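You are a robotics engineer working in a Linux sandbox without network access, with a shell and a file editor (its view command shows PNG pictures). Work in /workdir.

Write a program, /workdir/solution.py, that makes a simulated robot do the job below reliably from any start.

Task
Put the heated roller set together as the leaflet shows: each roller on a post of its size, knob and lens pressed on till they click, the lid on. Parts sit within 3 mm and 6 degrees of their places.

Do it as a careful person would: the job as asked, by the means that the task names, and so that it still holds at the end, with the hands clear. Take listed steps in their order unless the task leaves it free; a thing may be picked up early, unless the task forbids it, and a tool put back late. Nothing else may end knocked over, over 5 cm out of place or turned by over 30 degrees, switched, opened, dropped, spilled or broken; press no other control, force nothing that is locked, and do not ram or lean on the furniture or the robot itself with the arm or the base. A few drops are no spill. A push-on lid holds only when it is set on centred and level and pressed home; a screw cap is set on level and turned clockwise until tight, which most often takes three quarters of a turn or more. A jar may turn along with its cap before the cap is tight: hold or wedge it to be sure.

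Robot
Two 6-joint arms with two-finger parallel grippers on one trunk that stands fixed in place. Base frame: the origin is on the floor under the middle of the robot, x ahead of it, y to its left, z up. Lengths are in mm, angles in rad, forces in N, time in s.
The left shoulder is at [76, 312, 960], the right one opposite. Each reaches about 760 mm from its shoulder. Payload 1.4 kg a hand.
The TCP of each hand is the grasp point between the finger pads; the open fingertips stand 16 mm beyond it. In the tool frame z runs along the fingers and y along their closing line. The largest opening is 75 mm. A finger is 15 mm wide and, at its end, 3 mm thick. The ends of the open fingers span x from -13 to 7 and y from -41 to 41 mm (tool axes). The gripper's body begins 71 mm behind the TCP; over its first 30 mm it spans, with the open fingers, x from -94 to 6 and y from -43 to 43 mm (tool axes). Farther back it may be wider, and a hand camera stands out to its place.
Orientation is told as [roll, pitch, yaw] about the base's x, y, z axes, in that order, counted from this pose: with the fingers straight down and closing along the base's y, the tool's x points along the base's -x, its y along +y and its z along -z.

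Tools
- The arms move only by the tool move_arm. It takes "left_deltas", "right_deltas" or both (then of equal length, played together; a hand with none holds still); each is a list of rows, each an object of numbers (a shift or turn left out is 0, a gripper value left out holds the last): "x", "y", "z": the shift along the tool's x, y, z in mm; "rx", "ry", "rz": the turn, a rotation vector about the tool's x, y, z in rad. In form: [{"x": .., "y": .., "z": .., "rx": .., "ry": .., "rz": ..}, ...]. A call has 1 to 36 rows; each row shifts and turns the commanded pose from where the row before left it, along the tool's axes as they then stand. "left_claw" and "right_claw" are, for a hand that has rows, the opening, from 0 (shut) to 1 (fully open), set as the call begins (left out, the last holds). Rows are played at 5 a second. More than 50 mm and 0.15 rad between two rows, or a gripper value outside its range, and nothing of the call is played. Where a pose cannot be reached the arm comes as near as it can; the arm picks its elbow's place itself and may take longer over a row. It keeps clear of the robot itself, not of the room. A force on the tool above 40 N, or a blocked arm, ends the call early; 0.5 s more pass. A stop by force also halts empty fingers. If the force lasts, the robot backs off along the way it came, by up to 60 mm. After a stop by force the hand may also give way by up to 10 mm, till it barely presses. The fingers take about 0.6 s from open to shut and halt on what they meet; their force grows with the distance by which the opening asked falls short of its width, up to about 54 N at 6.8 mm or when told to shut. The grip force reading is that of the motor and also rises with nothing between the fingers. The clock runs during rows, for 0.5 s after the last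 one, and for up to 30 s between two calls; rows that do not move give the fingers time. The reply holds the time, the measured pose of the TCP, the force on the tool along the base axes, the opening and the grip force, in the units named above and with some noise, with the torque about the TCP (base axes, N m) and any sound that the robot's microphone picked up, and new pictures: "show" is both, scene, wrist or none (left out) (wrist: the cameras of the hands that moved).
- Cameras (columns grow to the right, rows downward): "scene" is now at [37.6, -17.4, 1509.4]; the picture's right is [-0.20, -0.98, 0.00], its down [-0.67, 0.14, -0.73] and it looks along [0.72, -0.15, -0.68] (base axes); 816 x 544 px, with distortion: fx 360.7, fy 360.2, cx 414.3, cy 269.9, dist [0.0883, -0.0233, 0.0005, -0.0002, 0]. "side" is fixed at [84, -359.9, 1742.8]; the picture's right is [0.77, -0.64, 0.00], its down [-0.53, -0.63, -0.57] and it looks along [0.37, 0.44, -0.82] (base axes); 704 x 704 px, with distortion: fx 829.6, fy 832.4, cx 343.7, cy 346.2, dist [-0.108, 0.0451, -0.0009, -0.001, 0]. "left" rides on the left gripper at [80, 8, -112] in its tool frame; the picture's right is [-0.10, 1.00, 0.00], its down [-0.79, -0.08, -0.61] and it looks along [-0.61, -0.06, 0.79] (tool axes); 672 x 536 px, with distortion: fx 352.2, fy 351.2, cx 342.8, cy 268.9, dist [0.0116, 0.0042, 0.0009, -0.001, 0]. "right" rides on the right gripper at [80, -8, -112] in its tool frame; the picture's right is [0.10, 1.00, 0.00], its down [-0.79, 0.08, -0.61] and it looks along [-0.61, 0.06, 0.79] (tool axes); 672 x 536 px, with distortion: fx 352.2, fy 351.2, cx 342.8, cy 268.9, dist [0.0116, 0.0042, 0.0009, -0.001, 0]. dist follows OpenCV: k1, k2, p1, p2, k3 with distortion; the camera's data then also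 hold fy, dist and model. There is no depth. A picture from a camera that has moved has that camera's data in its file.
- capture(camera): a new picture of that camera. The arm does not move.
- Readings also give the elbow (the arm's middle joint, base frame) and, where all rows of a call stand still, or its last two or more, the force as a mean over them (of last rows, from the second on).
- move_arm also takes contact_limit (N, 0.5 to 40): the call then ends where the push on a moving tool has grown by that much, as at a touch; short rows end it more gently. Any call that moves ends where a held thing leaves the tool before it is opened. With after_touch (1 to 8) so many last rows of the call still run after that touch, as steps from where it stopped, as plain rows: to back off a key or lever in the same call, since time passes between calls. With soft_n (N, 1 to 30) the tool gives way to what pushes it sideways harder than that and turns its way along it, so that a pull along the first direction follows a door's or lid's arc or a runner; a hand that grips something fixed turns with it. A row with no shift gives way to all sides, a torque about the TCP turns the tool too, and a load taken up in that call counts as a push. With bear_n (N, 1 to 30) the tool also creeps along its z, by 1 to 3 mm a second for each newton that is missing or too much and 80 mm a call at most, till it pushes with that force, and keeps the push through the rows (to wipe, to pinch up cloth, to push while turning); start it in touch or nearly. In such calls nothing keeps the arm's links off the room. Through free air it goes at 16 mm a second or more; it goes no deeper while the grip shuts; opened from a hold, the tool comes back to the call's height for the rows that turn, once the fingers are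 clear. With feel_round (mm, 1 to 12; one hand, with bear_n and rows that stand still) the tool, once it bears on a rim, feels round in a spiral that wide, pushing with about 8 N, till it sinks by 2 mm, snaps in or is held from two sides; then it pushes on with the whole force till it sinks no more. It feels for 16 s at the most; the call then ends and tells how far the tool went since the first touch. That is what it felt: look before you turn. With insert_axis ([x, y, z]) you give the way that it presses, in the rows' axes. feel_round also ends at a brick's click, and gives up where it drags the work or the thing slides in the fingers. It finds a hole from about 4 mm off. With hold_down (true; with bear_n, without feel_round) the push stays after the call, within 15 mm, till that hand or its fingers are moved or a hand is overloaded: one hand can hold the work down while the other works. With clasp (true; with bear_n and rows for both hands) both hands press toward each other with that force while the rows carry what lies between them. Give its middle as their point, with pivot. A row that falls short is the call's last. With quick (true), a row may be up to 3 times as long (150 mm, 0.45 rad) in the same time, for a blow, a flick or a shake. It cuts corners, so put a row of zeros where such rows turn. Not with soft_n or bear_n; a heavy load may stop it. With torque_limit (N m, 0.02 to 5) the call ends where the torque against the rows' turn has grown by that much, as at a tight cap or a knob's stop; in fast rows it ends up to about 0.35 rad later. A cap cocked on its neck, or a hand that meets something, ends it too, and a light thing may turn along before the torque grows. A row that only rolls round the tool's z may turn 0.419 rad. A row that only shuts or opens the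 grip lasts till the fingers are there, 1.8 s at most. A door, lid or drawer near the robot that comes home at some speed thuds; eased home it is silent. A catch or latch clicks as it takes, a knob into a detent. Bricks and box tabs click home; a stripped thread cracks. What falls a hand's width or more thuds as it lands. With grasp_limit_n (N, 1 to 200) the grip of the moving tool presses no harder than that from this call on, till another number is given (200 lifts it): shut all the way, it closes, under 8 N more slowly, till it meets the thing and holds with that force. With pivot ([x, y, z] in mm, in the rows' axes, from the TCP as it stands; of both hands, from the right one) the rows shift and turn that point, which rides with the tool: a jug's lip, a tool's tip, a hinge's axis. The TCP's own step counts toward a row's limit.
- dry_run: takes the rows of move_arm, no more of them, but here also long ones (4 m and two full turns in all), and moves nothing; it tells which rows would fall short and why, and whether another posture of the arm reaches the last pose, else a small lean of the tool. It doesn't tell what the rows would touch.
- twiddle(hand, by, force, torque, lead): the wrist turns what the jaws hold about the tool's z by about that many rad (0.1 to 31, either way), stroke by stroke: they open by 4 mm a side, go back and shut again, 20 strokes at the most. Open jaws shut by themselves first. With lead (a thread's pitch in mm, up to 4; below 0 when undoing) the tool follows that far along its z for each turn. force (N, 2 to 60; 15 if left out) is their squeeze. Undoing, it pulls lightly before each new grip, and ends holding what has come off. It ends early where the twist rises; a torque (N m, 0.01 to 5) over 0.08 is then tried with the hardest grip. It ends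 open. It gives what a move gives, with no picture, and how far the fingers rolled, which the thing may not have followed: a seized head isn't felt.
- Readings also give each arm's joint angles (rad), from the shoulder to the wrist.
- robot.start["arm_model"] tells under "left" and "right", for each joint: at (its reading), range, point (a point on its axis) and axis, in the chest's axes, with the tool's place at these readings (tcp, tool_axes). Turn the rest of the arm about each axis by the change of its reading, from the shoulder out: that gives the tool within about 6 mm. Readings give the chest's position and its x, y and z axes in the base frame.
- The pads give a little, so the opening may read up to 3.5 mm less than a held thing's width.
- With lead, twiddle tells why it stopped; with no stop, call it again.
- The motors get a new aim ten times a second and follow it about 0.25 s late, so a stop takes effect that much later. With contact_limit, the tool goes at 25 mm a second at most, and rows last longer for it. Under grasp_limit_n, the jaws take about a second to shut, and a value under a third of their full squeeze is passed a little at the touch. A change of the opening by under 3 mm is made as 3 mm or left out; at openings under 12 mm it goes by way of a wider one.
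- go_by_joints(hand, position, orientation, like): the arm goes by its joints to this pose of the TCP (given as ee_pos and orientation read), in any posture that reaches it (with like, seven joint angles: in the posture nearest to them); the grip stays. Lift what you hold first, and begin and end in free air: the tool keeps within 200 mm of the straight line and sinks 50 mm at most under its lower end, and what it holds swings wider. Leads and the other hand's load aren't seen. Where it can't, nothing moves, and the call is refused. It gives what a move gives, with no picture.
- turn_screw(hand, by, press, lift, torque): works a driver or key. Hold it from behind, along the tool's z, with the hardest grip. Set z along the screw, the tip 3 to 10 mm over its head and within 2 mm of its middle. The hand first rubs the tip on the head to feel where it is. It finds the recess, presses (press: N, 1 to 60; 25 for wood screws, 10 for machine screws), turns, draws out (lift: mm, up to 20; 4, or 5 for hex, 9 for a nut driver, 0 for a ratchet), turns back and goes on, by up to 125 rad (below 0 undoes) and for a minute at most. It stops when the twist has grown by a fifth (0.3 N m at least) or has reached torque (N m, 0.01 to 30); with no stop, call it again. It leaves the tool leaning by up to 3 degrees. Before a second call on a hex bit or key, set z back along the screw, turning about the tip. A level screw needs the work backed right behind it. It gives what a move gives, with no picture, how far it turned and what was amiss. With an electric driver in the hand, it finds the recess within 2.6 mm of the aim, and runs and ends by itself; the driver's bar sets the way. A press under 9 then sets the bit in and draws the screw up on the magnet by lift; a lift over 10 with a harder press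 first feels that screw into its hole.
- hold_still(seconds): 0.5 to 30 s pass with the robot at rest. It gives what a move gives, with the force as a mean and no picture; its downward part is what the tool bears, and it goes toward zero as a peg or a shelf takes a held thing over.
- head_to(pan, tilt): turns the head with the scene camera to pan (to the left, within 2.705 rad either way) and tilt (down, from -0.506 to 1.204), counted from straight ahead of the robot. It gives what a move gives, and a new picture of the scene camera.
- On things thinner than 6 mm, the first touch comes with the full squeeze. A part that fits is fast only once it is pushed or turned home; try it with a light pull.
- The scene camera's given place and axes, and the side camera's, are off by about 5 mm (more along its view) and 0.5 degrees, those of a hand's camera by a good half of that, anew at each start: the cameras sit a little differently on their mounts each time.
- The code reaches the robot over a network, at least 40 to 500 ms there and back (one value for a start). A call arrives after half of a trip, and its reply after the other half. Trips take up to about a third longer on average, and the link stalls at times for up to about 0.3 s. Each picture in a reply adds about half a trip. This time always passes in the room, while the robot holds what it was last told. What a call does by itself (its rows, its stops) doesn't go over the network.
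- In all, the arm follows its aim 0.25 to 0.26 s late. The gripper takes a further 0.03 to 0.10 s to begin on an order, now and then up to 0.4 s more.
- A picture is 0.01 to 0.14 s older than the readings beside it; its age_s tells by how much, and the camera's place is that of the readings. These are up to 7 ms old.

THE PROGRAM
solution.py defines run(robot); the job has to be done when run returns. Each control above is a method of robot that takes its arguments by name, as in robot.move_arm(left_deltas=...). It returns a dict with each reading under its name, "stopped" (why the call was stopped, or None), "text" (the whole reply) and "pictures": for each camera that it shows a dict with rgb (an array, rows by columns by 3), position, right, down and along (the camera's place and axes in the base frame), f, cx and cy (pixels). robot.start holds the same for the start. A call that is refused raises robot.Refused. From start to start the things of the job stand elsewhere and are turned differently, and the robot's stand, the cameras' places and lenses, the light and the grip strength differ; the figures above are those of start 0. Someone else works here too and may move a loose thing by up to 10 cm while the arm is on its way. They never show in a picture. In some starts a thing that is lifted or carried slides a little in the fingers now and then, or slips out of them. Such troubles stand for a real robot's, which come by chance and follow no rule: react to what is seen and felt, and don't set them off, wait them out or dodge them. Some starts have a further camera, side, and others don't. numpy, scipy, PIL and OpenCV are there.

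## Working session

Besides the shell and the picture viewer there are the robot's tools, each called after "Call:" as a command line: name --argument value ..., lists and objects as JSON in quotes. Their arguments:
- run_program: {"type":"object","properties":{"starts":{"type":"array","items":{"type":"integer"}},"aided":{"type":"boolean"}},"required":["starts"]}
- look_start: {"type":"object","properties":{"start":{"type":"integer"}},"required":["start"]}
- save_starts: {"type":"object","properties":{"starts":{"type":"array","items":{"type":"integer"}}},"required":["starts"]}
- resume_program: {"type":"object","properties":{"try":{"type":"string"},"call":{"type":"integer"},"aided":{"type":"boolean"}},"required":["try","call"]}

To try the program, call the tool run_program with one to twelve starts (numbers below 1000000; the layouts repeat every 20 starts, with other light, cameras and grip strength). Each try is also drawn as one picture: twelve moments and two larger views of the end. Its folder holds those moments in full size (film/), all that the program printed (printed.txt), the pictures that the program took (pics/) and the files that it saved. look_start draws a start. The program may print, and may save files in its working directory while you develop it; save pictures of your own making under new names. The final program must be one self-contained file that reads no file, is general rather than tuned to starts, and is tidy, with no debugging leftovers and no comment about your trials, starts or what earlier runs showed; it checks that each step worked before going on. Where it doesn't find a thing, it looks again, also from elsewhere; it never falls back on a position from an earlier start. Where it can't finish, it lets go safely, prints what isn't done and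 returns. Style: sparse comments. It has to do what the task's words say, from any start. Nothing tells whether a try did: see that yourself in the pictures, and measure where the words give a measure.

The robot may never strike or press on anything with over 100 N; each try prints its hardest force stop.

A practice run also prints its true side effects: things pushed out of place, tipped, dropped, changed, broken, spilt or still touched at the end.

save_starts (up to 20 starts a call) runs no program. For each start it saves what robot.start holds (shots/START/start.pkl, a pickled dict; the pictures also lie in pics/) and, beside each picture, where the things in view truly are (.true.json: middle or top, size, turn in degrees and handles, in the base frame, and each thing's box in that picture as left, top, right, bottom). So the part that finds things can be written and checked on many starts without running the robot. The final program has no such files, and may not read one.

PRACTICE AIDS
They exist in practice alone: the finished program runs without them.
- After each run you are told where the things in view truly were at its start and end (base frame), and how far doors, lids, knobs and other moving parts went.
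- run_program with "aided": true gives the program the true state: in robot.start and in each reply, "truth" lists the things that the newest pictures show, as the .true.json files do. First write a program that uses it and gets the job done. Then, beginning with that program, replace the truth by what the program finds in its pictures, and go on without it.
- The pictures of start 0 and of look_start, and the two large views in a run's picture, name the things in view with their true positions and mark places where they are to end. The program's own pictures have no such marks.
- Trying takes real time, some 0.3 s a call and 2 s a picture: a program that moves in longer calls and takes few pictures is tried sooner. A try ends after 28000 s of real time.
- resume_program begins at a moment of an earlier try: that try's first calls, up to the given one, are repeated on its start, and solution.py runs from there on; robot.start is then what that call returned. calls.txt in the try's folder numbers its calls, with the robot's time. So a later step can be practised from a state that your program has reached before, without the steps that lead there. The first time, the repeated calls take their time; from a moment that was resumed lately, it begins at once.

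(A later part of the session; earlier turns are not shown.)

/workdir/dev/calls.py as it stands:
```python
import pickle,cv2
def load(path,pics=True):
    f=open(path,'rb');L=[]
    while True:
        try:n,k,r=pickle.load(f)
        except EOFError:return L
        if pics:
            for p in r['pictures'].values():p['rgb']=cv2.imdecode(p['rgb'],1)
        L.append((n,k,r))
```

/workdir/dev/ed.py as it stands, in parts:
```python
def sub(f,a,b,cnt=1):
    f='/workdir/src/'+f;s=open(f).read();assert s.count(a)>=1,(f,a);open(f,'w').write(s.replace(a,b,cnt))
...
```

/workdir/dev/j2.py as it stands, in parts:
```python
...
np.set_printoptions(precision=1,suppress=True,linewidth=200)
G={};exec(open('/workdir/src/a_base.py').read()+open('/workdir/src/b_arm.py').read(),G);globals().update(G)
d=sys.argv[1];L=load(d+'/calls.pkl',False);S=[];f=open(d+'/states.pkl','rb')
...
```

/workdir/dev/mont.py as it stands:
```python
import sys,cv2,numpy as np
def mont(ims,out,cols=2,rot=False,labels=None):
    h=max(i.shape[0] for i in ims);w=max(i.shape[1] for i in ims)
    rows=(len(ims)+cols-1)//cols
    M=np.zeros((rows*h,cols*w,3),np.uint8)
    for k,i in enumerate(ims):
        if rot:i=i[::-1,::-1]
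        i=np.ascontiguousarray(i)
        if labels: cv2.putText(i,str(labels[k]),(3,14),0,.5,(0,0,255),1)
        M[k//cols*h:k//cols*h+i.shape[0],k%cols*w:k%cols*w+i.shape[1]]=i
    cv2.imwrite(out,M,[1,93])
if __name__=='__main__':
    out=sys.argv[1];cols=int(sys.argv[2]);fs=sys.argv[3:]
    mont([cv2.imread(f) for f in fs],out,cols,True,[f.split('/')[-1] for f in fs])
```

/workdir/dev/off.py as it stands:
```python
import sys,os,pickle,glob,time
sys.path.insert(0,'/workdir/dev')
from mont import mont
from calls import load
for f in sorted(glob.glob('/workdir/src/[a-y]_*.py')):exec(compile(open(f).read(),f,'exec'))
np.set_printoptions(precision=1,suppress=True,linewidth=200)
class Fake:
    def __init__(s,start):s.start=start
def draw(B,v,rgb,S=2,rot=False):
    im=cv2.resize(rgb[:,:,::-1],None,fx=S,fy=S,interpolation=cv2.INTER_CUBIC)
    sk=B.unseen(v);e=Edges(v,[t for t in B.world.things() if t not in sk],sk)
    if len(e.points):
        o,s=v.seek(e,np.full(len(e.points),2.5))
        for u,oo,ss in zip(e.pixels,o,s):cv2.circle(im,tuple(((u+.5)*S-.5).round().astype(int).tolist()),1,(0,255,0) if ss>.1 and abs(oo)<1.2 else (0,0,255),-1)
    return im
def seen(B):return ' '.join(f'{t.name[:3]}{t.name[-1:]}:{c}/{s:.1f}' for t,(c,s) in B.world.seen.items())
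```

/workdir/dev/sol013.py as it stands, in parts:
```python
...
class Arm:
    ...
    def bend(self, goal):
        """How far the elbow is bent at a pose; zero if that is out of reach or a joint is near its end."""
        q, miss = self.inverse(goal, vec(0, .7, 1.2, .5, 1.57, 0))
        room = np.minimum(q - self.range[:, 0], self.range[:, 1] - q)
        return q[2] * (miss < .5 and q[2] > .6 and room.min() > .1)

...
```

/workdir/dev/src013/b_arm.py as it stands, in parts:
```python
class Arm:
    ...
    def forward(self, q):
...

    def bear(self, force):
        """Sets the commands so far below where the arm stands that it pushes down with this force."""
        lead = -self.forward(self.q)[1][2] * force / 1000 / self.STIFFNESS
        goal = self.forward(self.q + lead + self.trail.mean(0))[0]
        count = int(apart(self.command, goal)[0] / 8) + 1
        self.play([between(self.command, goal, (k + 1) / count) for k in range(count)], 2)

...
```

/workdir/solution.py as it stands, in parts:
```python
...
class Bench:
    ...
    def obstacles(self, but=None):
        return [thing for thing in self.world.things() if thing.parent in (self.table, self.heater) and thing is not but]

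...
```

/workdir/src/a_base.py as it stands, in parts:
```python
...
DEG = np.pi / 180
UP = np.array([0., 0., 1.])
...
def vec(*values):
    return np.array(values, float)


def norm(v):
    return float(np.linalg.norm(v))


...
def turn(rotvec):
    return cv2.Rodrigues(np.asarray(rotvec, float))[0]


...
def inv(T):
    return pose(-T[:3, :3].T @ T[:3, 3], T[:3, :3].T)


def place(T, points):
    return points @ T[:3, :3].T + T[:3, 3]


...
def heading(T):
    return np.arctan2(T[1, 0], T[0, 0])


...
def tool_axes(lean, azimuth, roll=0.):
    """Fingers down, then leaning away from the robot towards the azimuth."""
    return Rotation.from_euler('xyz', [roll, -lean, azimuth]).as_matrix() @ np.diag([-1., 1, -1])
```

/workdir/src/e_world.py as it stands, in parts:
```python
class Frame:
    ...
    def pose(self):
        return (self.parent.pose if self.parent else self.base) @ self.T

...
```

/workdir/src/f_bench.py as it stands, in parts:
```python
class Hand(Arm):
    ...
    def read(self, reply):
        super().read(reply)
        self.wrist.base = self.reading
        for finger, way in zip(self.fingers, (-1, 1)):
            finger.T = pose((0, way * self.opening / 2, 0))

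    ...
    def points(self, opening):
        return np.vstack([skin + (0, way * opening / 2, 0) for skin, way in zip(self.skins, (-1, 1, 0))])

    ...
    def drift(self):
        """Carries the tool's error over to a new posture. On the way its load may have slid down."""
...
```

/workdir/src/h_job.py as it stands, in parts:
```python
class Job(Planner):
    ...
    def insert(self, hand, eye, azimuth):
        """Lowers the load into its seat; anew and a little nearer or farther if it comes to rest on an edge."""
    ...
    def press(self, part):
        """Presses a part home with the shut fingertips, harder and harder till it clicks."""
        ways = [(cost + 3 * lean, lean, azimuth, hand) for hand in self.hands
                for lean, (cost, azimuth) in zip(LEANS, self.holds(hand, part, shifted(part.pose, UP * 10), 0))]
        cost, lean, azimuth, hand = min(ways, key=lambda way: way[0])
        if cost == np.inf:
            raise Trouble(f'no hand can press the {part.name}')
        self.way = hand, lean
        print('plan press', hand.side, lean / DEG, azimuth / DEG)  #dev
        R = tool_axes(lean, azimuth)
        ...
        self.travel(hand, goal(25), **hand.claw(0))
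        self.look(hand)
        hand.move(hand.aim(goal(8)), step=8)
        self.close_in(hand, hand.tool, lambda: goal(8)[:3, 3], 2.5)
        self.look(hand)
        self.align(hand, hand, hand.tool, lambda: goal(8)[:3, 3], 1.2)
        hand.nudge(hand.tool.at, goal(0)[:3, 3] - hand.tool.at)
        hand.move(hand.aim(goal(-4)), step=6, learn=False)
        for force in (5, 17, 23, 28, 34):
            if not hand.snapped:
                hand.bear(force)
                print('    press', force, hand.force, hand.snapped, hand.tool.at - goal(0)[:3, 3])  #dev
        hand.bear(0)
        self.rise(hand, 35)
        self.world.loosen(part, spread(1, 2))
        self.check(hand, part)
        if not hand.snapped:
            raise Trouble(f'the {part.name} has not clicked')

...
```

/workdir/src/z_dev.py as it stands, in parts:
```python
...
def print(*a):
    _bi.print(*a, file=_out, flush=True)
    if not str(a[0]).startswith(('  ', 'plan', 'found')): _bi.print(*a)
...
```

```bash
cd /workdir; python3 - <<'E'
import sys,re,numpy as np
sys.path.insert(0,'dev')
from calls import load
np.set_printoptions(precision=1,suppress=True,linewidth=200)
first=True
for run in ('014_start20','014_start21','014_start23','014_start29','014_start27'):
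    txt=open(f'runs/{run}/log.txt').read();L=load(f'runs/{run}/calls.pkl',False)
    blk=re.split(r'(?=^plan )',txt,flags=re.M);blk=[b for b in blk if b.startswith('plan press')][0]
    ns=[int(x) for x in re.findall(r'look #(\d+)',blk)];a,b=[(a,b) for a,b in zip(ns,ns[1:]) if b-a>6][0]
    print(run,blk.split('\n')[0])
    for i in range(a,b):
        r=L[i][2];t=[t for t in r.get('truth',[]) if 'lens' in t['name']]
        if first:print(t);first=False
        q=np.array(r['left_joint angles'])[[0,1,3,4,5,6]];q0=np.array(L[i-1][2]['left_joint angles'])[[0,1,3,4,5,6]]
        print(' ',i,np.array(r['left_ee_pos']),((q-q0)*1000).round().astype(int),np.array(r.get('left_mean force',[0])),r.get('heard',''),[(x['centre'],x['tilt'],x['foot_top_z']) for x in t])
E
```

```text
014_start20 plan press left 20.0 -8.063098245757962
[{'name': 'lamp lens', 'centre': [574.0, 235.0, 795.0], 'size': [14.0, 14.0, 20.0], 'yaw': -129.0, 'tilt': 0, 'foot_top_z': [785.0, 805.0]}]
  198 [572.5 232.2 825.7] [0 0 0 0 0 0] [-0.9  0.5  0.7]  [([574.0, 235.0, 795.0], 0, [785.0, 805.0])]
  199 [572.6 231.8 820.8] [  2  11   2 -10   0   0] [-1.5  0.2  2. ]  [([574.0, 235.0, 795.0], 0, [785.0, 805.0])]
  200 [574.  233.2 822. ] [ -5 -18  29 -28  -6   0] [ 4.1 -0.3  1.7]  [([574.0, 235.0, 795.0], 2, [785.0, 805.0])]
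  201 [573.  231.9 820.5] [3 2 2 0 2 0] [ 1.6 -0.   4. ]  [([574.0, 235.0, 795.0], 1, [785.0, 805.0])]
  202 [569.8 231.3 816.9] [ 2  3  7  2 -2  0] [-0.7 -0.2 16. ]  [([573.0, 234.0, 794.0], 7, [783.0, 805.0])]
  203 [568.8 230.9 814.9] [ 0  0  7 -6 -1  0] [-0.6  0.1 22.5]  [([573.0, 234.0, 794.0], 6, [783.0, 805.0])]
  204 [566.6 230.9 810.8] [ 0  6  5 -1  0  0] [-1.7  0.8 26.7] snap [([573.0, 234.0, 794.0], 5, [784.0, 804.0])]
  205 [572.  231.3 819.7] [  0 -21   6 -16   3   0] [-2.7  0.8  1.2]  [([574.0, 235.0, 794.0], 0, [784.0, 804.0])]
  206 [571.2 231.4 853.8] [  0 -35 -72 105   2   0] [ 0.2  0.2 -1.4]  [([574.0, 235.0, 794.0], 0, [784.0, 804.0])]
014_start21 plan press left 20.0 -4.943624421082892
  213 [573.1 235.8 827.4] [2 0 0 0 2 0] [0.  0.4 1.4]  [([573.0, 235.0, 795.0], 0, [785.0, 805.0])]
  214 [574.2 235.3 820.8] [  0   8  10 -23   0   0] [0.2 0.2 1.2]  [([573.0, 235.0, 795.0], 0, [785.0, 805.0])]
  215 [574.5 235.9 820.3] [-2  0  2 -3  0  0] [-0.2  0.   3.8]  [([573.0, 235.0, 795.0], 1, [785.0, 805.0])]
  216 [574.2 235.6 820.2] [ 2  0  0  2 -2  0] [0.2 0.2 4.6]  [([573.0, 235.0, 795.0], 0, [785.0, 805.0])]
  217 [573.3 236.2 816.5] [ -2   0  18 -16   2   0] [ 1.4  0.2 17. ] snap [([573.0, 235.0, 794.0], 0, [784.0, 804.0])]
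  218 [574.6 235.3 819.9] [ 2 -5 -6  2 -2  0] [-2.2  0.2  2.4]  [([573.0, 235.0, 794.0], 0, [784.0, 804.0])]
  219 [573.5 235.5 853. ] [  0 -22 -92 124   0   0] [-0.1 -0.1 -1.2]  [([573.0, 235.0, 794.0], 0, [784.0, 804.0])]
014_start23 plan press left 20.0 -6.342326467843701
  221 [575.5 238.8 826.2] [0 0 0 0 0 0] [ 1.7 -0.1 -0.8]  [([573.0, 235.0, 795.0], 0, [785.0, 805.0])]
  222 [577.1 238.8 819.8] [  0  16  -2 -12   5   0] [-1.6  0.1  1.4]  [([574.0, 235.0, 795.0], 2, [785.0, 805.0])]
  223 [577.3 238.7 819.3] [-1  0  0 -4 -7  0] [-1.4  0.3  4.7]  [([574.0, 234.0, 795.0], 4, [785.0, 806.0])]
  224 [576.7 238.  819.1] [3 0 2 2 4 0] [-0.1  0.4  5.1]  [([574.0, 234.0, 795.0], 4, [785.0, 805.0])]
  225 [576.8 238.5 815.9] [  0   0  11 -14   7  -2] [ 1.  -0.1 17.1]  [([574.0, 235.0, 794.0], 8, [783.0, 805.0])]
  226 [574.5 239.  813. ] [ 2 -4 17 -9  3  0] [-0.1 -0.1 23.2]  [([574.0, 235.0, 794.0], 8, [783.0, 805.0])]
  227 [573.2 240.3 809.5] [  0   0  16 -12   7   0] [-0.5 -0.3 27.6]  [([574.0, 235.0, 794.0], 9, [783.0, 805.0])]
  228 [578.2 239.  817.7] [  2 -15   1 -14   4   2] [0]  [([574.0, 235.0, 794.0], 9, [783.0, 806.0])]
  229 [578.8 237.7 818.4] [ 3 -2 -1  0  0  0] [-1.5  0.5  5.7]  [([575.0, 235.0, 795.0], 11, [783.0, 806.0])]
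  230 [572.6 238.3 840.2] [ -2  -4 -86 128  -2   0] [-0.1 -0.2 -1.5]  [([573.0, 235.0, 795.0], 0, [785.0, 805.0])]
014_start29 plan press left 20.0 -7.850042177837737
  215 [574.2 238.2 828.5] [0 0 0 0 0 0] [ 0.4 -0.1 -1.2]  [([573.0, 235.0, 795.0], 0, [785.0, 805.0])]
  216 [578.1 238.4 824.6] [ -2  10   0 -22   0  -2] [-0.7  0.2  1.4]  [([573.0, 235.0, 795.0], 0, [785.0, 805.0])]
  217 [577.9 237.7 824.9] [ 2 -5  7 -7  0  0] [ 4.9 -0.9  1.6]  [([574.0, 235.0, 795.0], 1, [785.0, 805.0])]
  218 [577.3 238.5 823.3] [-2  0  7 -4 -2 -1] [-0.6 -0.1  3.4]  [([574.0, 235.0, 795.0], 0, [785.0, 805.0])]
  219 [578.4 239.6 818.8] [  0  11   0 -10   4   0] [ 0.9 -0.5 14.5]  [([574.0, 235.0, 794.0], 8, [783.0, 805.0])]
  220 [577.7 239.5 816.4] [ 0  5 -3  3  2  0] [-2.6  0.3 22. ]  [([574.0, 235.0, 794.0], 8, [783.0, 805.0])]
  221 [574.6 240.6 811.2] [-1  8  3  5  1  0] [-1.5 -0.2 26.3]  [([574.0, 235.0, 794.0], 8, [783.0, 805.0])]
  222 [580.  238.5 822.3] [  3 -20  -1 -10  -3   0] [0]  [([575.0, 235.0, 795.0], 11, [784.0, 807.0])]
  223 [579.4 239.2 823.3] [-2  1 -7 10  0  0] [-5.2  0.4  1.5]  [([574.0, 235.0, 796.0], 8, [785.0, 806.0])]
  224 [575.4 239.3 847.7] [  0  -5 -95 131  -2   0] [-1.5 -0.1 -1.1]  [([573.0, 235.0, 795.0], 0, [785.0, 805.0])]
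014_start27 plan press left 20.0 -8.908508619228355
  215 [574.4 233.  832.6] [0 0 2 0 0 0] [ 0.1 -0.1  1. ]  [([573.0, 235.0, 795.0], 0, [785.0, 805.0])]
  216 [573.4 232.  823.9] [ 0 17  0 -7 -6  1] [-1.2  0.3  3. ]  [([573.0, 235.0, 795.0], 1, [785.0, 805.0])]
  217 [574.6 233.4 823.6] [-2  0  2 -7  4 -3] [ 0.8 -0.   6.1]  [([574.0, 235.0, 795.0], 1, [785.0, 805.0])]
  218 [573.9 233.1 823.4] [0 0 0 4 0 2] [ 1.3 -0.1  6.6]  [([574.0, 235.0, 795.0], 1, [785.0, 805.0])]
  219 [570.5 233.4 819. ] [2 5 5 3 0 0] [-0.5 -0.3 15.7]  [([573.0, 235.0, 794.0], 7, [783.0, 805.0])]
  220 [569.7 233.5 816.6] [0 4 2 0 0 0] [-0.6 -0.3 21.4]  [([573.0, 235.0, 794.0], 7, [783.0, 805.0])]
  221 [567.9 233.5 813. ] [0 7 0 4 0 0] [-1.1 -0.1 26.7]  [([573.0, 235.0, 794.0], 6, [783.0, 805.0])]
  222 [572.4 232.8 821.6] [  0 -12  -7  -2   0   0] [0] snap [([573.0, 235.0, 794.0], 3, [784.0, 804.0])]
  223 [573.3 233.1 822.8] [ 0 -2 -2 -2  2  0] [-0.7  0.5  4.6]  [([573.0, 235.0, 794.0], 0, [784.0, 804.0])]
  224 [565.2 233.6 844.5] [  0  -7 -82 136   0   0] [-0.3 -0.2 -1.4]  [([573.0, 235.0, 794.0], 0, [784.0, 804.0])]
```

```bash
cd /workdir; cat dev/h.py; ls dev; cat dev/p1.py | head -40
```

```text
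"""Offline harness: rebuilds the state at a logged look with the current sources."""
exec(open('/workdir/dev/off.py').read())
def dev_look(*a):pass
class Run:
    def __init__(s,name):
        s.name=name;s.L=load(f'/workdir/runs/{name}/calls.pkl',False);s.S=[];f=open(f'/workdir/runs/{name}/states.pkl','rb')
        while True:
            try:s.S.append(pickle.load(f))
            except EOFError:break
        s.B=Job(Fake(s.L[0][2]))
    def set(s,k):
        n,side,F,cov,loads=s.S[k];B=s.B;W=B.world.frames
        for fr,(nm,known,P,par,T,base) in zip(W,F):fr.known,fr.parent,fr.T=known,W[par] if par>=0 else None,T
        B.world.cov=cov.astype(float)
        for h,l in zip(B.hands,loads):h.read(s.L[n][2]);h.looked=h.reading;h.load=W[l] if l else None
        return B
    def view(s,k):
        n,side=s.S[k][:2];h=getattr(s.B,side);p=dict(s.L[n][2]['pictures'][side]);p['rgb']=cv2.imdecode(p['rgb'],1);s.rgb=p['rgb']
        return h,View(p,h.camera)
    def prior(s,k):
        B=s.set(k-1);n,side,F,cov,loads=s.S[k];W=B.world.frames
        for fr,(nm,known,P,par,T,base) in zip(W,F):
            if nm and (fr.known!=known or (W.index(fr.parent) if fr.parent else -1)!=par):
                if not known:fr.known=False
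                elif par in(0,5) and fr.known:B.world.attach(fr,W[par]);B.world.loosen(fr,spread(.3,.5))
                else:B.world.put(fr,W[par] if par>=0 else None,T,spread(2,1))
        far=apart(getattr(B,side).reading,pose(s.L[n][2][side+'_ee_pos']))[0]
        for h,l in zip(B.hands,loads):h.load=W[l] if l else None;h.read(s.L[n][2]);h.drift()
        return far
    def index(s,n):return [x[0] for x in s.S].index(n)
ba.pkl
ba.py
ba2.pkl
ba2.py
cal.pkl
cal.py
calls.py
cam.py
col.py
e1.py
e2.py
ed.py
eng.py
err.py
fing.py
h.py
idf.py
j2.py
joff.py
kin.py
leads.py
m.py
mk.sh
mont.py
moved.py
mv.py
o1.py
odd.py
off.py
p1.py
p2.py
pr.py
q.py
q2.py
q3.py
q4.py
rect.py
replay.py
seq.py
sfm.py
slides.py
sol012.py
sol013.py
src013
src_old
t1.py
t2.py
t3.py
t4.py
tracks.pkl
views.pkl
z.py
from off import *
dev_look=lambda *a:None
J=Job(Fake(pickle.load(open('/workdir/shots/0/start.pkl','rb'))));W=J.world
for h in J.hands:h.drift()
W.put(J.table,None,pose(UP*748),0);W.put(J.heater,J.table,pose((638,160,0)),0)
for p,xy in zip(J.parts,[(503,257),(503,187),(503,119),(503,55),(503,-45),(503,-103),(503,-197),(563,-200),(553,-140),(661,-110)]):W.put(p,J.table,pose((*xy,0)),0)
J.footprints=np.vstack([place(t.pose,t.solids[0].corners) for t in J.obstacles()])[:,:2]
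print(J.left.pivots[1],J.left.home[:3,3])
for p in J.parts:
    for k in range(3):
        t=time.time();l,a,b,h,spot=J.plan(p);print('   t',round(time.time()-t,1))
        if spot is None:break
        W.put(p,J.table,inv(J.table.pose)@spot,0)
    if p is J.parts[-1]:
        for a in (10,0,-10):print(J.vantage(J.right,vec(654,160,799),380,27*DEG,a*DEG))
    W.put(p,J.heater,pose(p.seat),0)
for p in J.parts[:-1]:
    J.parts[-1].known=False
    print(p.name,[(h.side[0],T[:3,3].round().tolist(),round(J.hidden(h,T,p,p.at))) for h,T in list(J.lookouts(p,p.at))[:3]])
```

```bash
cd /workdir; head -30 dev/e2.py; echo ....; head -30 dev/replay.py; ls runs | tr '\n' ' '
```

```text
import pickle, numpy as np
def run(robot):
    log=[]
    def show(n,r,hand):
        print(n,r['clock'],r[hand+'_ee_pos'],r[hand+'_orientation'],r[hand+'_force'],r['stopped'],r[hand+'_joint angles'])
        log.append((n,hand,r))
    def cap():
        r=robot.capture(camera=h);p=r['pictures'][h];print('cap',r['text'][:80],p['position'],p['along'],p['age_s']);log.append(('cap',h,r))
    h='right'
    for p,o in [([450,-200,1000],[0,-0.3,0.2]),([640,-110,900],[0,-0.6,0.3]),([520,-120,900],[0,-0.4,0.3])]:
        r=robot.go_by_joints(hand=h,position=p,orientation=o);show('go',r,h)
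        for i in range(6): cap()
        r=robot.hold_still(seconds=2);show('hold',r,h)
        cap()
    for d in [{'y':20},{'y':-20},{'z':-20},{'z':20},{'x':20},{'x':-20}]:
        r=robot.move_arm(right_deltas=[d]*2,show='wrist');show('mv'+str(d),r,h)
        for i in range(2): cap()
    pickle.dump(log,open('log.pkl','wb'))
....
"""python3 dev/replay.py RUN SOLUTION [hook.py] [stop call]: replays logged replies through a build."""
import sys,os,pickle
sys.path.insert(0,'/workdir/dev')
from calls import load
run_,sol=sys.argv[1:3]
L=load(f'/workdir/runs/{run_}/calls.pkl')
os.makedirs('/tmp/rp_'+run_,exist_ok=True);src=open(sol).read();hook=open(sys.argv[3]).read() if len(sys.argv)>3 else ''
stop=int(sys.argv[4]) if len(sys.argv)>4 else len(L)-1
os.chdir('/tmp/rp_'+run_)
if os.path.exists('states.pkl'):os.remove('states.pkl')
class End(BaseException):pass
class R:
    class Refused(Exception):pass
    start=L[0][2];n=0
    def __getattr__(s,name):
        def f(**k):
            R.n+=1
            if R.n>stop:raise End
            a,kk,r=L[R.n]
            if {x:len(v) if isinstance(v,list) else v for x,v in kk.items() if 'claw' not in x}!={x:len(v) if isinstance(v,list) else v for x,v in k.items() if 'claw' not in x}:
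                G['print']('   DIVERGED at',R.n)
                if ('show' in kk)!=('show' in k):raise End
            return r
        return f
G={'__name__':'sol','R':R}
exec(compile(src,sol,'exec'),G);G['_Log']._put=lambda s,x:None
exec(hook,G)
try:G['run'](R())
except End:pass
002_start1 003_start1 004_start1 005_start1 005_start3 006_start3 007_start3 008_start1 008_start3 009_start3 010_start0 011_start0 011_start3 012_start1 012_start2 012_start4 012_start5 012_start6 012_start7 013_start10 013_start11 013_start12 013_start13 013_start14 013_start15 013_start16 013_start17 013_start18 013_start19 013_start8 013_start9 014_start20 014_start21 014_start22 014_start23 014_start24 014_start25 014_start26 014_start27 014_start28 014_start29 014_start30 014_start31 
```

```bash
cd /workdir; cat > dev/bends.py <<'E'
import sys,re,glob,numpy as np
sys.path.insert(0,'/workdir/dev')
from calls import load
for d in sys.argv[1:]:
    txt=open(d+'/log.txt').read();L=load(d+'/calls.pkl',False);out=[]
    for blk in re.split(r'(?=^plan )',txt,flags=re.M)[1:]:
        ns=[int(x) for x in re.findall(r'look #(\d+)',blk)];w=blk.split('\n')[0].replace(' roller','').replace('pin ','').replace('[ ','[').split()
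        if not ns:continue
        s=w[2];m=min(L[i][2][s+'_joint angles'][3] for i in range(ns[0],ns[-1]+1))
        lean=w[4].strip('[.') if w[1]!='press' else w[3][:2]
        out.append(f"{w[1][:3]}{s[0].upper()}{lean}:{m:.2f}")
    print(d[5:],' '.join(out),'watch',L[ns[-1]][2]['right_joint angles'][3])
E
python3 dev/bends.py runs/014_start*
```

```text
014_start20 larL48:0.94 larL36:0.98 medL48:0.79 medL36:0.88 smaL52:0.83 smaL40:0.87 cupL60:0.85 lenR32:1.13 lenL20:1.00 preL20:0.98 knoL52:1.02 preL28:1.00 lidR52:1.02 lidL48:0.94 watch 0.653
014_start21 larL48:0.97 larL36:0.99 medL48:0.83 medL36:0.88 smaL52:0.85 smaL40:0.94 cupL52:0.91 lenR32:1.12 lenL20:1.00 preL20:0.97 knoL52:1.03 preL28:1.00 lidR52:0.88 lidL48:0.66 lidL56:1.23 watch 0.583
014_start22 larL44:0.81 larL32:0.89 medL48:0.89 medL36:0.93 smaL52:0.94 smaL40:0.97 cupL60:0.89 lenR28:1.02 lenL20:1.06 preL20:1.03 knoL48:0.95 preL24:0.90 lidR48:1.01 lidL44:0.73 watch 0.801
014_start23 larL48:0.88 larL36:0.94 medL48:0.81 medL36:0.86 smaL52:0.86 smaL40:0.94 cupL60:0.82 lenR28:1.09 lenL20:0.94 preL20:0.93 preL28:1.21 knoR48:1.02 knoL52:0.89 preL28:0.98 lidR48:1.05 lidL44:0.28 lidL52:1.12 watch 0.826
014_start24 larL48:0.93 larL36:0.98 medL48:0.80 medL36:0.87 smaL52:0.91 smaL40:0.87 cupR60:0.86 lenR24:1.06 lenL20:0.98 preL20:0.95 preL28:1.29 preL20:0.96 knoR44:0.92 preL28:1.04 lidR44:1.00 lidL44:0.65 watch 0.934
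014_start25 larL48:0.96 larL36:1.01 medL48:0.84 medL36:0.93 smaL52:0.93 smaL40:0.69 smaL52:0.55 smaL60:0.60 watch 1.515
014_start26 larL48:0.89 larL36:0.96 medL52:0.93 medL36:0.81 smaL52:0.79 smaL40:0.90 cupR60:0.62 lenR24:1.04 lenL20:0.99 preL20:0.89 knoR44:0.86 preL28:0.99 lidR44:0.99 lidL48:0.84 watch 0.986
014_start27 larL44:0.81 larL32:0.92 medL48:0.92 medL36:0.98 smaL48:0.83 smaL40:1.04 cupL56:0.90 cupR60:0.61 lenR24:1.11 lenL24:1.11 preL20:1.05 knoR48:1.05 preL24:0.97 lidR44:0.92 lidL44:0.75 watch 0.84
014_start28 larL52:1.00 larL36:0.89 medL52:0.80 medL40:0.95 smaL52:0.72 smaL44:1.02 cupR60:0.78 lenR28:1.01 lenL24:1.07 preL24:1.04 knoR48:1.08 preL28:0.90 lidR48:1.05 lidL48:0.78 watch 0.932
014_start29 larL44:0.87 larL32:1.06 larL40:1.23 medL48:0.96 medL36:1.03 smaL48:0.81 smaL40:1.02 cupL56:0.74 lenR24:0.97 lenL20:1.02 preL20:0.85 preL28:1.34 knoL48:0.96 preL24:0.91 lidR48:1.01 lidL44:0.76 watch 0.775
014_start30 larL44:0.80 larL36:1.04 medL48:0.91 medL36:0.94 smaL52:0.90 smaL40:0.89 cupL60:0.92 lenR32:1.18 lenL20:1.02 preL20:0.97 knoL52:1.03 preL28:1.04 lidR48:0.94 lidL44:0.72 watch 0.705
014_start31 larL48:0.93 larL36:0.98 medL48:0.80 medL36:0.91 smaL52:0.87 smaL40:0.91 cupL60:0.93 lenL40:1.05 preL20:0.95 knoR48:0.97 preL28:1.01 lidR48:0.93 lidL44:0.65 watch 0.716
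```

```bash
cd /workdir; cat dev/slides.py; timeout 550 python3 dev/slides.py runs/014_start* runs/013_start* runs/012_start* 2>&1 | cut -c1-200
```

```text
import sys,glob,numpy as np
sys.path.insert(0,'/workdir/dev')
from calls import load
from scipy.spatial.transform import Rotation as Ro
np.set_printoptions(precision=1,suppress=True,linewidth=200)
for d in sys.argv[1:]:
    try:L=load(d+'/calls.pkl',False)
    except Exception as e:print(d,e);continue
    out=[]
    for s in('left','right'):
        prev=None
        for i,(n,k,r) in enumerate(L):
            p=np.array(r[s+'_ee_pos']);o=r[s+'_orientation'];R=Ro.from_euler('xyz',o).as_matrix()@np.diag([-1.,1,-1])
            T=[t for t in r.get('truth') or [] if 'heater' not in t['name'] and 'leaf' not in t['name']]
            held=r[s+'_grasp_force']>15 and r[s+'_opening']>8
            if not held or not T:
                prev=None;continue
            t=min(T,key=lambda t:np.linalg.norm(p-t['centre']))
            if np.linalg.norm(p-t['centre'])>70:continue
            loc=R.T@(np.array(t['centre'])-p)
            if prev and prev[0]==t['name'] and (np.linalg.norm(loc-prev[1])>5.5 or abs(t['tilt']-prev[2])>=3):
                out.append(f"  {s[0]} #{i} {t['name']} moved {np.linalg.norm(p-prev[3]):.0f} d={loc-prev[1]} tilt {prev[2]}->{t['tilt']} op {r[s+'_opening']}")
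            prev=(t['name'],loc,t['tilt'],p)
    print(d,len(out));print('\n'.join(out[:7]))
runs/014_start20 3
  r #152 lamp lens moved 253 d=[1.7 5.2 3.6] tilt 0->1 op 12.6
  r #249 roller lid moved 129 d=[4.5 3.8 2.7] tilt 0->3 op 69.6
  r #251 roller lid moved 8 d=[-0.2  0.5 -2.1] tilt 3->0 op 69.6
runs/014_start21 4
  l #104 small roller moved 319 d=[-2.  -6.2 -2.3] tilt 0->0 op 23.4
  l #152 pin cup moved 327 d=[-3.1  0.  -5.2] tilt 0->2 op 36.2
  r #177 lamp lens moved 239 d=[-2.4  7.1  1.7] tilt 0->1 op 12.5
  r #271 roller lid moved 159 d=[3.5 2.7 2.6] tilt 0->3 op 69.4
runs/014_start22 6
  l #119 small roller moved 290 d=[-2.7 -7.  -1.6] tilt 0->1 op 22.8
  l #140 pin cup moved 338 d=[ -4.6 -10.1   2.4] tilt 0->2 op 36.0
  l #183 lamp lens moved 206 d=[-0.1 -6.3 -1.6] tilt 0->1 op 12.3
  l #267 roller lid moved 331 d=[-0.2 -8.4 -3. ] tilt 0->1 op 69.6
  r #251 roller lid moved 154 d=[0.5 0.9 1.5] tilt 0->3 op 69.6
  r #253 roller lid moved 9 d=[-1.2 -0.1 -0.7] tilt 3->0 op 69.6
runs/014_start23 6
  l #58 medium roller moved 241 d=[ 3.2 -5.2 -2.6] tilt 2->1 op 29.2
  l #100 small roller moved 312 d=[ 2.9 -4.9 -6.1] tilt 0->2 op 23.0
  l #142 pin cup moved 330 d=[  1.5   3.5 -12.6] tilt 0->2 op 35.9
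  l #357 roller lid moved 19 d=[ 2.  -3.3  0.4] tilt 5->0 op 69.5
  l #377 roller lid moved 282 d=[ 6.1 -1.1 -1.3] tilt 0->2 op 69.0
  r #261 heat knob moved 304 d=[-5.2  2.5 -1. ] tilt 1->2 op 24.8
runs/014_start24 4
  r #148 pin cup moved 331 d=[ 8.  -8.1 -5.4] tilt 0->4 op 35.7
  r #170 lamp lens moved 236 d=[  4.3 -11.8   0.4] tilt 2->2 op 12.5
  r #263 heat knob moved 256 d=[ 5.9 -6.9 -0.5] tilt 0->1 op 25.0
  r #306 roller lid moved 134 d=[-5.9 -1.7  4.7] tilt 0->2 op 69.4
runs/014_start25 0

runs/014_start26 5
  l #300 roller lid moved 290 d=[-1.3  2.6 -1.9] tilt 0->3 op 69.6
  r #139 pin cup moved 331 d=[ 8.6 -3.7 -3.9] tilt 0->0 op 36.0
  r #168 lamp lens moved 249 d=[ 8.7 -9.9 -0.8] tilt 0->1 op 12.5
  r #229 heat knob moved 252 d=[ 7.2 -4.3 -2.1] tilt 0->1 op 24.9
  r #279 roller lid moved 118 d=[-8.6 -3.7  3.2] tilt 0->3 op 69.6
runs/014_start27 8
  l #55 medium roller moved 218 d=[ 1.5 -6.   0.7] tilt 1->0 op 29.2
  l #77 medium roller moved 203 d=[-1.2 -5.4  2. ] tilt 1->0 op 28.9
  l #101 small roller moved 278 d=[-0.6 -7.1  1.6] tilt 2->0 op 22.9
  l #142 pin cup moved 334 d=[-6.  -3.9  0.2] tilt 0->2 op 36.3
  l #198 lamp lens moved 249 d=[-3.  -6.6 -1. ] tilt 0->1 op 12.6
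  l #303 roller lid moved 317 d=[ 0.5 -7.  -0.5] tilt 0->2 op 69.6
  r #177 lamp lens moved 211 d=[ 0.7 -5.4  2.5] tilt 0->0 op 12.2
runs/014_start28 3
  r #141 pin cup moved 330 d=[ 5.5 -4.3 -1.4] tilt 0->0 op 36.0
  r #160 lamp lens moved 265 d=[ 5.8 -7.2  0.1] tilt 1->1 op 12.4
  r #224 heat knob moved 248 d=[ 5.1 -2.8 -0.9] tilt 0->1 op 24.8
runs/014_start29 3
  l #80 medium roller moved 205 d=[ 0.3 -5.6  0.7] tilt 1->0 op 29.0
  l #141 pin cup moved 337 d=[-5.6 -5.8 -6.3] tilt 0->3 op 36.5
  l #308 roller lid moved 322 d=[ 2.1 -6.2 -1.3] tilt 0->2 op 69.6
runs/014_start30 0

runs/014_start31 1
  r #208 heat knob moved 253 d=[6.  0.  2.3] tilt 0->1 op 25.0
runs/013_start10 1
  l #40 large roller moved 27 d=[ 2.8 -0.7 -7.5] tilt 1->9 op 35.9
runs/013_start11 3
  l #309 roller lid moved 39 d=[-0.3 -0.3  1.1] tilt 3->6 op 69.5
  l #310 roller lid moved 10 d=[ 1.3 -2.8 -0.9] tilt 6->1 op 69.5
  r #163 lamp lens moved 224 d=[5.4 0.3 2.1] tilt 0->1 op 12.4
runs/013_start12 7
  l #55 medium roller moved 239 d=[-0.8 -8.7  2.8] tilt 1->1 op 29.0
  l #93 small roller moved 276 d=[-2.1 -9.2  2.8] tilt 1->0 op 23.1
  l #112 small roller moved 284 d=[-6.7 -7.9  2.8] tilt 1->2 op 22.8
  l #133 pin cup moved 336 d=[ -7.6 -12.7  -1.5] tilt 0->3 op 36.4
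  l #147 pin cup moved 10 d=[ 0.4  2.2 -1.2] tilt 4->1 op 36.4
  l #180 lamp lens moved 226 d=[-3.2 -9.3  0. ] tilt 0->1 op 12.4
  l #290 roller lid moved 292 d=[-1.3 -7.9 -0.9] tilt 0->2 op 69.5
runs/013_start13 0

runs/013_start14 3
  l #109 small roller moved 287 d=[-4.5 -4.5  0.6] tilt 0->1 op 22.9
  l #130 pin cup moved 332 d=[-5.2 -4.4 -2.8] tilt 0->1 op 36.3
  r #222 heat knob moved 20 d=[ 1.8  1.7 -0.1] tilt 1->8 op 24.8
runs/013_start15 3
  l #98 small roller moved 279 d=[ 2.6  3.8 -3.1] tilt 1->1 op 23.0
  l #121 small roller moved 284 d=[ 3.1  3.9 -2.8] tilt 0->2 op 23.0
  l #142 pin cup moved 335 d=[-1.4  6.2 -2.2] tilt 0->1 op 36.3
runs/013_start16 0

runs/013_start17 7
  l #59 medium roller moved 247 d=[ 3.1  3.9 -2.9] tilt 0->1 op 29.2
  l #66 medium roller moved 42 d=[-3.  -0.4  1. ] tilt 1->6 op 29.2
  l #79 medium roller moved 58 d=[ 2.9  4.  -0.7] tilt 5->2 op 28.8
  l #117 small roller moved 280 d=[ 2.6  3.7 -5.1] tilt 0->1 op 23.2
  l #127 small roller moved 20 d=[ 0.   0.  -5.7] tilt 1->8 op 23.2
  l #141 small roller moved 288 d=[ 1.9  5.2 -4.3] tilt 0->1 op 23.0
  l #163 pin cup moved 334 d=[-2.1  5.5 -4.8] tilt 0->2 op 36.2
runs/013_start18 5
  l #90 small roller moved 276 d=[-0.8 -5.4  1.6] tilt 1->0 op 23.2
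  l #108 small roller moved 281 d=[-2.  -5.4  0.3] tilt 2->1 op 23.2
  l #126 pin cup moved 332 d=[-3.2 -6.2 -2.1] tilt 1->1 op 36.5
  l #160 lamp lens moved 414 d=[-6.2 -6.1 -2.7] tilt 0->1 op 12.2
  r #223 heat knob moved 27 d=[ 2.1  2.7 -0.4] tilt 0->6 op 24.9
runs/013_start19 6
  l #52 medium roller moved 244 d=[-0.5 -5.8  1.5] tilt 2->1 op 29.0
  l #70 medium roller moved 170 d=[-1.1 -5.3  2. ] tilt 0->0 op 29.1
  l #88 small roller moved 275 d=[-2.1 -5.5  1.1] tilt 1->1 op 23.3
  l #107 small roller moved 286 d=[-3.  -5.8 -0.1] tilt 2->0 op 23.1
  l #126 pin cup moved 335 d=[-4.6 -4.7 -0.7] tilt 0->1 op 36.3
  l #161 lamp lens moved 229 d=[-1.4 -5.8 -0.7] tilt 0->1 op 12.4
runs/013_start8 6
  l #119 small roller moved 289 d=[ 2.2  5.1 -3.2] tilt 2->1 op 23.0
  l #193 lamp lens moved 229 d=[ 1.3  6.3 -1.9] tilt 0->1 op 12.5
  r #139 pin cup moved 331 d=[ 5.5 -4.  -0.9] tilt 0->0 op 36.0
  r #177 lamp lens moved 232 d=[ 4.5 -6.   0.2] tilt 2->2 op 12.5
  r #223 heat knob moved 250 d=[ 5.3 -6.6  0.7] tilt 0->1 op 25.0
  r #225 heat knob moved 38 d=[ 1.5 -0.1 -1.6] tilt 1->20 op 25.0
runs/013_start9 6
  l #73 medium roller moved 202 d=[ 0.9 -6.3 -0.3] tilt 1->0 op 28.8
  l #91 small roller moved 273 d=[ 0.2 -7.6  0.3] tilt 1->0 op 23.2
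  l #112 small roller moved 283 d=[-2.1 -6.9 -1.3] tilt 1->1 op 23.2
  l #130 pin cup moved 320 d=[-6.3 -6.5 -5.6] tilt 1->3 op 36.1
  l #171 lamp lens moved 203 d=[ 1.1 -5.8  0.5] tilt 0->0 op 12.3
  r #217 heat knob moved 27 d=[ 0.5  4.  -0.1] tilt 0->9 op 24.9
runs/012_start1 3
  l #201 lamp lens moved 10 d=[-7.7 -1.1 -5.9] tilt 0->0 op 12.5
  l #202 lamp lens moved 10 d=[7.6 0.4 6. ] tilt 0->0 op 12.5
  r #165 lamp lens moved 202 d=[-1.9 10.6  2. ] tilt 0->1 op 12.5
runs/012_start2 7
  l #100 small roller moved 278 d=[-1.9 -7.1  0.3] tilt 0->1 op 23.0
  l #119 small roller moved 281 d=[-1.5 -7.4  0.1] tilt 2->1 op 23.4
  l #139 pin cup moved 332 d=[-4.9 -8.  -3.6] tilt 1->2 op 36.5
  l #176 lamp lens moved 244 d=[-1.  -6.1 -1.1] tilt 0->0 op 12.5
  l #258 roller lid moved 294 d=[-0.1 -6.6 -1.9] tilt 0->2 op 69.4
  l #287 roller lid moved 39 d=[-0.7 -1.2 -1.2] tilt 4->1 op 69.4
  l #319 roller lid moved 125 d=[0.5 5.9 0.7] tilt 1->2 op 69.4
runs/012_start4 11
  l #210 lamp lens moved 9 d=[-5.8  0.4 -6. ] tilt 0->0 op 12.5
  l #211 lamp lens moved 8 d=[ 5.5 -0.1  5.7] tilt 0->0 op 12.5
  l #231 lamp lens moved 19 d=[0.2 1.9 0.3] tilt 1->8 op 12.3
  l #264 lamp lens moved 9 d=[-5.1  1.3 -6. ] tilt 0->1 op 12.2
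  l #265 lamp lens moved 8 d=[ 5.2 -0.1  5.7] tilt 1->1 op 12.2
  l #368 roller lid moved 110 d=[0.7 4.8 1.9] tilt 2->5 op 69.4
  l #370 roller lid moved 170 d=[-3.7 -3.9 -2.9] tilt 5->7 op 69.4
runs/012_start5 8
  l #207 lamp lens moved 10 d=[-8.1 -0.5 -6.5] tilt 1->1 op 12.2
  l #208 lamp lens moved 10 d=[ 7.7 -0.7  6.4] tilt 1->1 op 12.2
  l #234 lamp lens moved 6 d=[4.5 0.3 3.4] tilt 1->1 op 12.2
  l #237 lamp lens moved 9 d=[-7.  -0.7 -6. ] tilt 0->0 op 12.5
  l #238 lamp lens moved 9 d=[6.9 0.2 5.8] tilt 0->1 op 12.5
  l #273 lamp lens moved 23 d=[ 0.9 -0.3 -0.2] tilt 0->3 op 12.2
  l #296 lamp lens moved 9 d=[-7. -1. -6.] tilt 2->3 op 12.2
runs/012_start6 6
  l #219 lamp lens moved 12 d=[-10.1  -0.2  -7. ] tilt 1->1 op 12.4
  l #220 lamp lens moved 12 d=[10.1  0.3  6.8] tilt 1->1 op 12.4
  l #268 lamp lens moved 8 d=[-6.8  0.5 -5.2] tilt 0->1 op 12.4
  l #269 lamp lens moved 8 d=[6.6 0.2 4.8] tilt 1->1 op 12.4
  r #151 pin cup moved 324 d=[ 7.5 -5.6 -2.7] tilt 0->0 op 36.0
  r #183 lamp lens moved 198 d=[ 5.9 -8.5 -0.4] tilt 0->1 op 12.6
runs/012_start7 13
  l #56 medium roller moved 243 d=[-0.8 -7.9  1.4] tilt 0->0 op 29.2
  l #75 medium roller moved 176 d=[-0.5 -6.   1.4] tilt 0->1 op 28.8
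  l #99 small roller moved 276 d=[-0.9 -7.4  2. ] tilt 1->0 op 23.0
  l #120 small roller moved 286 d=[-2.8 -6.6  1.7] tilt 1->1 op 23.0
  l #140 pin cup moved 333 d=[-2.8 -8.1  1. ] tilt 3->3 op 36.4
  l #214 lamp lens moved 6 d=[ 4.4 -0.5  4.8] tilt 1->1 op 12.2
  l #217 lamp lens moved 11 d=[-8.5  0.1 -6.9] tilt 1->0 op 12.2
```

```bash
cd /workdir; cat > dev/slides2.py <<'E'
import sys,pickle,numpy as np
np.set_printoptions(precision=1,suppress=True,linewidth=200)
for d in sys.argv[1:]:
    S=[];f=open(d+'/states.pkl','rb')
    while True:
        try:S.append(pickle.load(f))
        except EOFError:break
    out=[]
    for k in range(1,len(S)):
        n,side,F,cov,loads=S[k]
        for l in loads:
            if l:
                P=F[l][2];tool=F[F[l][3]][2];P0=S[k-1][2][l][2];tool0=S[k-1][2][F[l][3]][2]
                a=(np.linalg.inv(P)@tool)[:3,3];b=(np.linalg.inv(P0)@tool0)[:3,3]
                if np.linalg.norm(a-b)>1.8:out.append(f'#{n} {F[l][0][:3]}{a-b}')
    print(d[5:],' '.join(out))
E
python3 dev/slides2.py runs/014_start* runs/013_start* | cut -c1-260
```

```text
014_start20 
014_start21 
014_start22 
014_start23 #259 kno[-1.6 -0.7  0.5]
014_start24 #264 kno[-0.4 -0.1  1.8]
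014_start25 
014_start26 
014_start27 
014_start28 
014_start29 
014_start30 
014_start31 
013_start10 
013_start11 
013_start12 
013_start13 
013_start14 #221 kno[-9.6 -2.1  1.1]
013_start15 
013_start16 
013_start17 
013_start18 #222 kno[-13.2  -6.    1.6]
013_start19 
013_start8 #224 kno[-17.9  -8.4  -5.2]
013_start9 #216 kno[-15.3  -7.1   1.7]
```

View /workdir/runs/014_start25/o116.jpg

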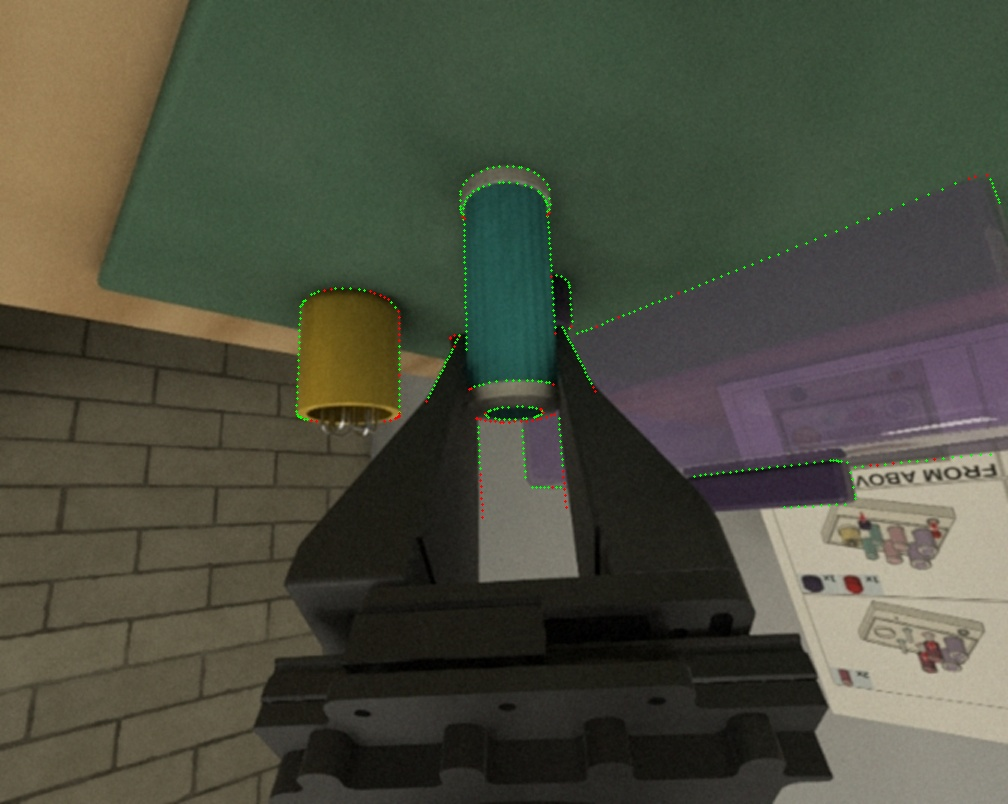

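```bash
cd /workdir/dev; cat > p3.py <<'E'
from off import *
dev_look=lambda *a:None
J=Job(Fake(pickle.load(open('/workdir/shots/0/start.pkl','rb'))));W=J.world
for h in J.hands:h.drift()
H=J.left;print(H.pivots)
P=H.points(45)
print('lowest point under the TCP by tilt',[(t,round((P@tool_axes(t*DEG,0).T)[:,2].min())) for t in range(-70,71,10)])
for z in (762,802):
  print('z',z,'max r; rows tilt, columns azimuth aside')
  for tilt in (-60,-45,-30,0,30,40,45,60):
    row=[]
    for aside in range(0,181,15):
        ok=[r for r in range(300,660,15) if H.bend(pose(H.pivots[1]*(1,1,0)+(r,0,z),tool_axes(tilt*DEG,aside*DEG)))]
        row.append('%3d-%3d'%(ok[0],ok[-1]) if ok else '       ')
    print('%3d'%tilt,' '.join(row))
E
time python3 p3.py
```

```text
[[  60.3  300.   919.4]
 [  76.6  311.6  960.3]
 [  95.7  325.4 1223.2]
 [ 300.6  472.4 1216.4]
 [ 332.6  495.5 1142.4]
 [ 300.4  472.6 1107.1]]
lowest point under the TCP by tilt [(-70, -69), (-60, -53), (-50, -36), (-40, -18), (-30, -16), (-20, -16), (-10, -16), (0, -16), (10, -17), (20, -17), (30, -17), (40, -17), (50, -16), (60, -35), (70, -59)]
z 762 max r; rows tilt, columns azimuth aside
-60                                         300-300 300-405 300-495 300-525                                
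-45                                 300-330 300-390 300-450 300-510 300-570 300-300                        
-30 300-315 300-315 300-330 300-360 300-390 300-435 300-480 300-525 300-570                                
  0 300-465 300-465 300-465 300-465 300-480 300-495 300-495 300-510 300-360                                
 30 300-585 300-585 300-570 300-555 300-540 300-525 300-495 375-480                                        
 40 300-630 300-615 300-615 300-585 300-555 300-525 300-495                                                
 45 300-645 300-645 300-630 300-600 300-570 300-525 300-480                                                
 60 315-645 300-645 300-645 300-645 300-600 300-540                                                        
z 802 max r; rows tilt, columns azimuth aside
-60                                                 300-390 300-510 300-525                                
-45                                 300-300 300-375 300-450 300-495 300-585 300-300                        
-30 300-300 300-300 300-315 300-345 300-375 300-435 300-480 300-525 300-555                                
  0 300-450 300-450 300-465 300-465 300-480 300-480 300-495 300-510 300-360                                
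 30 300-585 300-585 300-570 300-555 300-540 300-510 300-495 375-465                                        
 40 300-615 300-615 300-600 300-585 300-555 300-525 300-495                                                
 45 300-645 300-630 300-630 300-600 300-570 300-525 300-480                                                
 60 300-645 300-645 300-645 300-645 300-600 300-525                                                        
real	1m11.818s
user	1m11.849s
sys	0m0.120s
```

```bash
cd /workdir; cp -r src dev/src014; cp solution.py dev/sol014.py; cat > /tmp/e1.py <<'E'
import sys;sys.path.insert(0,'/workdir/dev')
from ed import *
sub('a_base.py','''    return np.arctan2(T[1, 0], T[0, 0])
''','''    return np.arctan2(-T[0, 1], T[1, 1])


def lies(T):
    return T[2, 2] < .5
''')
# arm
sub('b_arm.py','''    def bear(self, force):
        """Sets the commands so far below where the arm stands that it pushes down with this force."""
        lead = -self.forward(self.q)[1][2] * force / 1000 / self.STIFFNESS
''','''    def bear(self, force, aside=(0, 0)):
        """Sets the commands so far beyond where the arm stands that it pushes down and aside with these forces."""
        lead = vec(*aside, -force) @ self.forward(self.q)[1][:3] / 1000 / self.STIFFNESS
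''')
sub('h_job.py','''        for force in (5, 17, 23, 28, 34):
            if not hand.snapped:
                hand.bear(force)
                print('    press', force, hand.force, hand.snapped, hand.tool.at - goal(0)[:3, 3])  #dev
''','''        rocking = [(force, ahead, across) for force in (20, 25) for ahead, across in ((4, 0), (-4, 0), (0, 4), (0, -4), (0, 0))]
        for force, ahead, across in [(5, 0, 0), (17, 0, 0), *rocking]:
            if not hand.snapped:
                hand.bear(force, (turn(UP * azimuth) @ (ahead, across, 0))[:2])
                print('    press', force, hand.force, hand.snapped, hand.tool.at - goal(0)[:3, 3])  #dev
''')
sub('h_job.py','''"""Presses a part home with the shut fingertips, harder and harder till it clicks."""''','''"""Presses a part home with the shut fingertips, and rocks it a little till it clicks."""''')
E
python3 /tmp/e1.py
cat > dev/res.py <<'E'


def _resume(robot):
    """Rebuilds the job's state at a logged look, to go on from there."""
    import glob, sys
    sys.path.insert(0, '/workdir/dev')
    from calls import load
    now = robot.start
    for name, n in RESUME:
        L = load(f'/workdir/runs/{name}/calls.pkl', False)
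        if abs(L[n][2]['clock'] - now['clock']) < 1 and norm(vec(*L[n][2]['left_ee_pos']) - now['left_ee_pos']) < 1: break
    else:
        raise SystemExit('no such moment')
    S = []; f = open(f'/workdir/runs/{name}/states.pkl', 'rb')
    while True:
        try: S.append(_pk.load(f))
        except EOFError: break
    robot.start = L[0][2]; B = Job(robot); W = B.world.frames
    for i in range(1, n + 1):
        _, k, r = L[i]
        for h in B.hands:
            for row in k.get(h.side + '_deltas', []):
                h.command = h.command @ pose([row.get(a, 0) for a in 'xyz'], turn([row.get('r' + a, 0) for a in 'xyz']))
            if r['stopped'] and h.side + '_deltas' in k:
                h.read(r); h.command = h.reading
    def put(s):
        for fr, (nm, known, P, par, T, base) in zip(W, s[2]): fr.known, fr.parent, fr.T = known, W[par] if par >= 0 else None, T
    put([s for s in S if all(x[1] for x in s[2])][0])
    B.footprints = np.vstack([place(t.pose, t.solids[0].corners) for t in B.obstacles()])[:, :2]
    s = [s for s in S if s[0] <= n][-1]; put(s); B.world.cov = s[3].astype(float)
    for h, l in zip(B.hands, s[4]):
        h.read(L[s[0]][2]); h.looked = h.reading; h.load = W[l] if l else None
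        h.effect = np.kron(np.eye(2), h.reading[:3, :3].T) @ h.forward(h.q)[1]; h.read(now)
    for p in B.parts: p.offered = p.parent is B.heater; p.done = p.offered and not p.clicks
    print('resumed', name, n)
    return B


def run(robot):
    job = _resume(robot)
    try: TEST(job)
    except Trouble as t: print('Stopped', t)
E
cat > /tmp/x.py <<'E'


RESUME=[('014_start23',215),('014_start24',199),('014_start29',209),('014_start20',192),('014_start27',209)]
def TEST(job):
    job.press(job.parts[7])
E
for s in 23 24 29 20 27; do grep -B4 -m1 'plan press' runs/014_start$s/log.txt | grep look | cut -c1-40; done
```

```text
    look #206 l [-3.2 -0.7  0.2 -3.1 -2.
    look #198 l [ 1.5 -9.5 -1.8 -0.5 -1.
    look #207 l [ 9.2  4.2 -0.2 -3.4  0.
    look #190 l [ 0.4  7.8 -1.5  0.7 -1.
    look #211 l [10.3  0.8 -2.2 -0.8  1.
```

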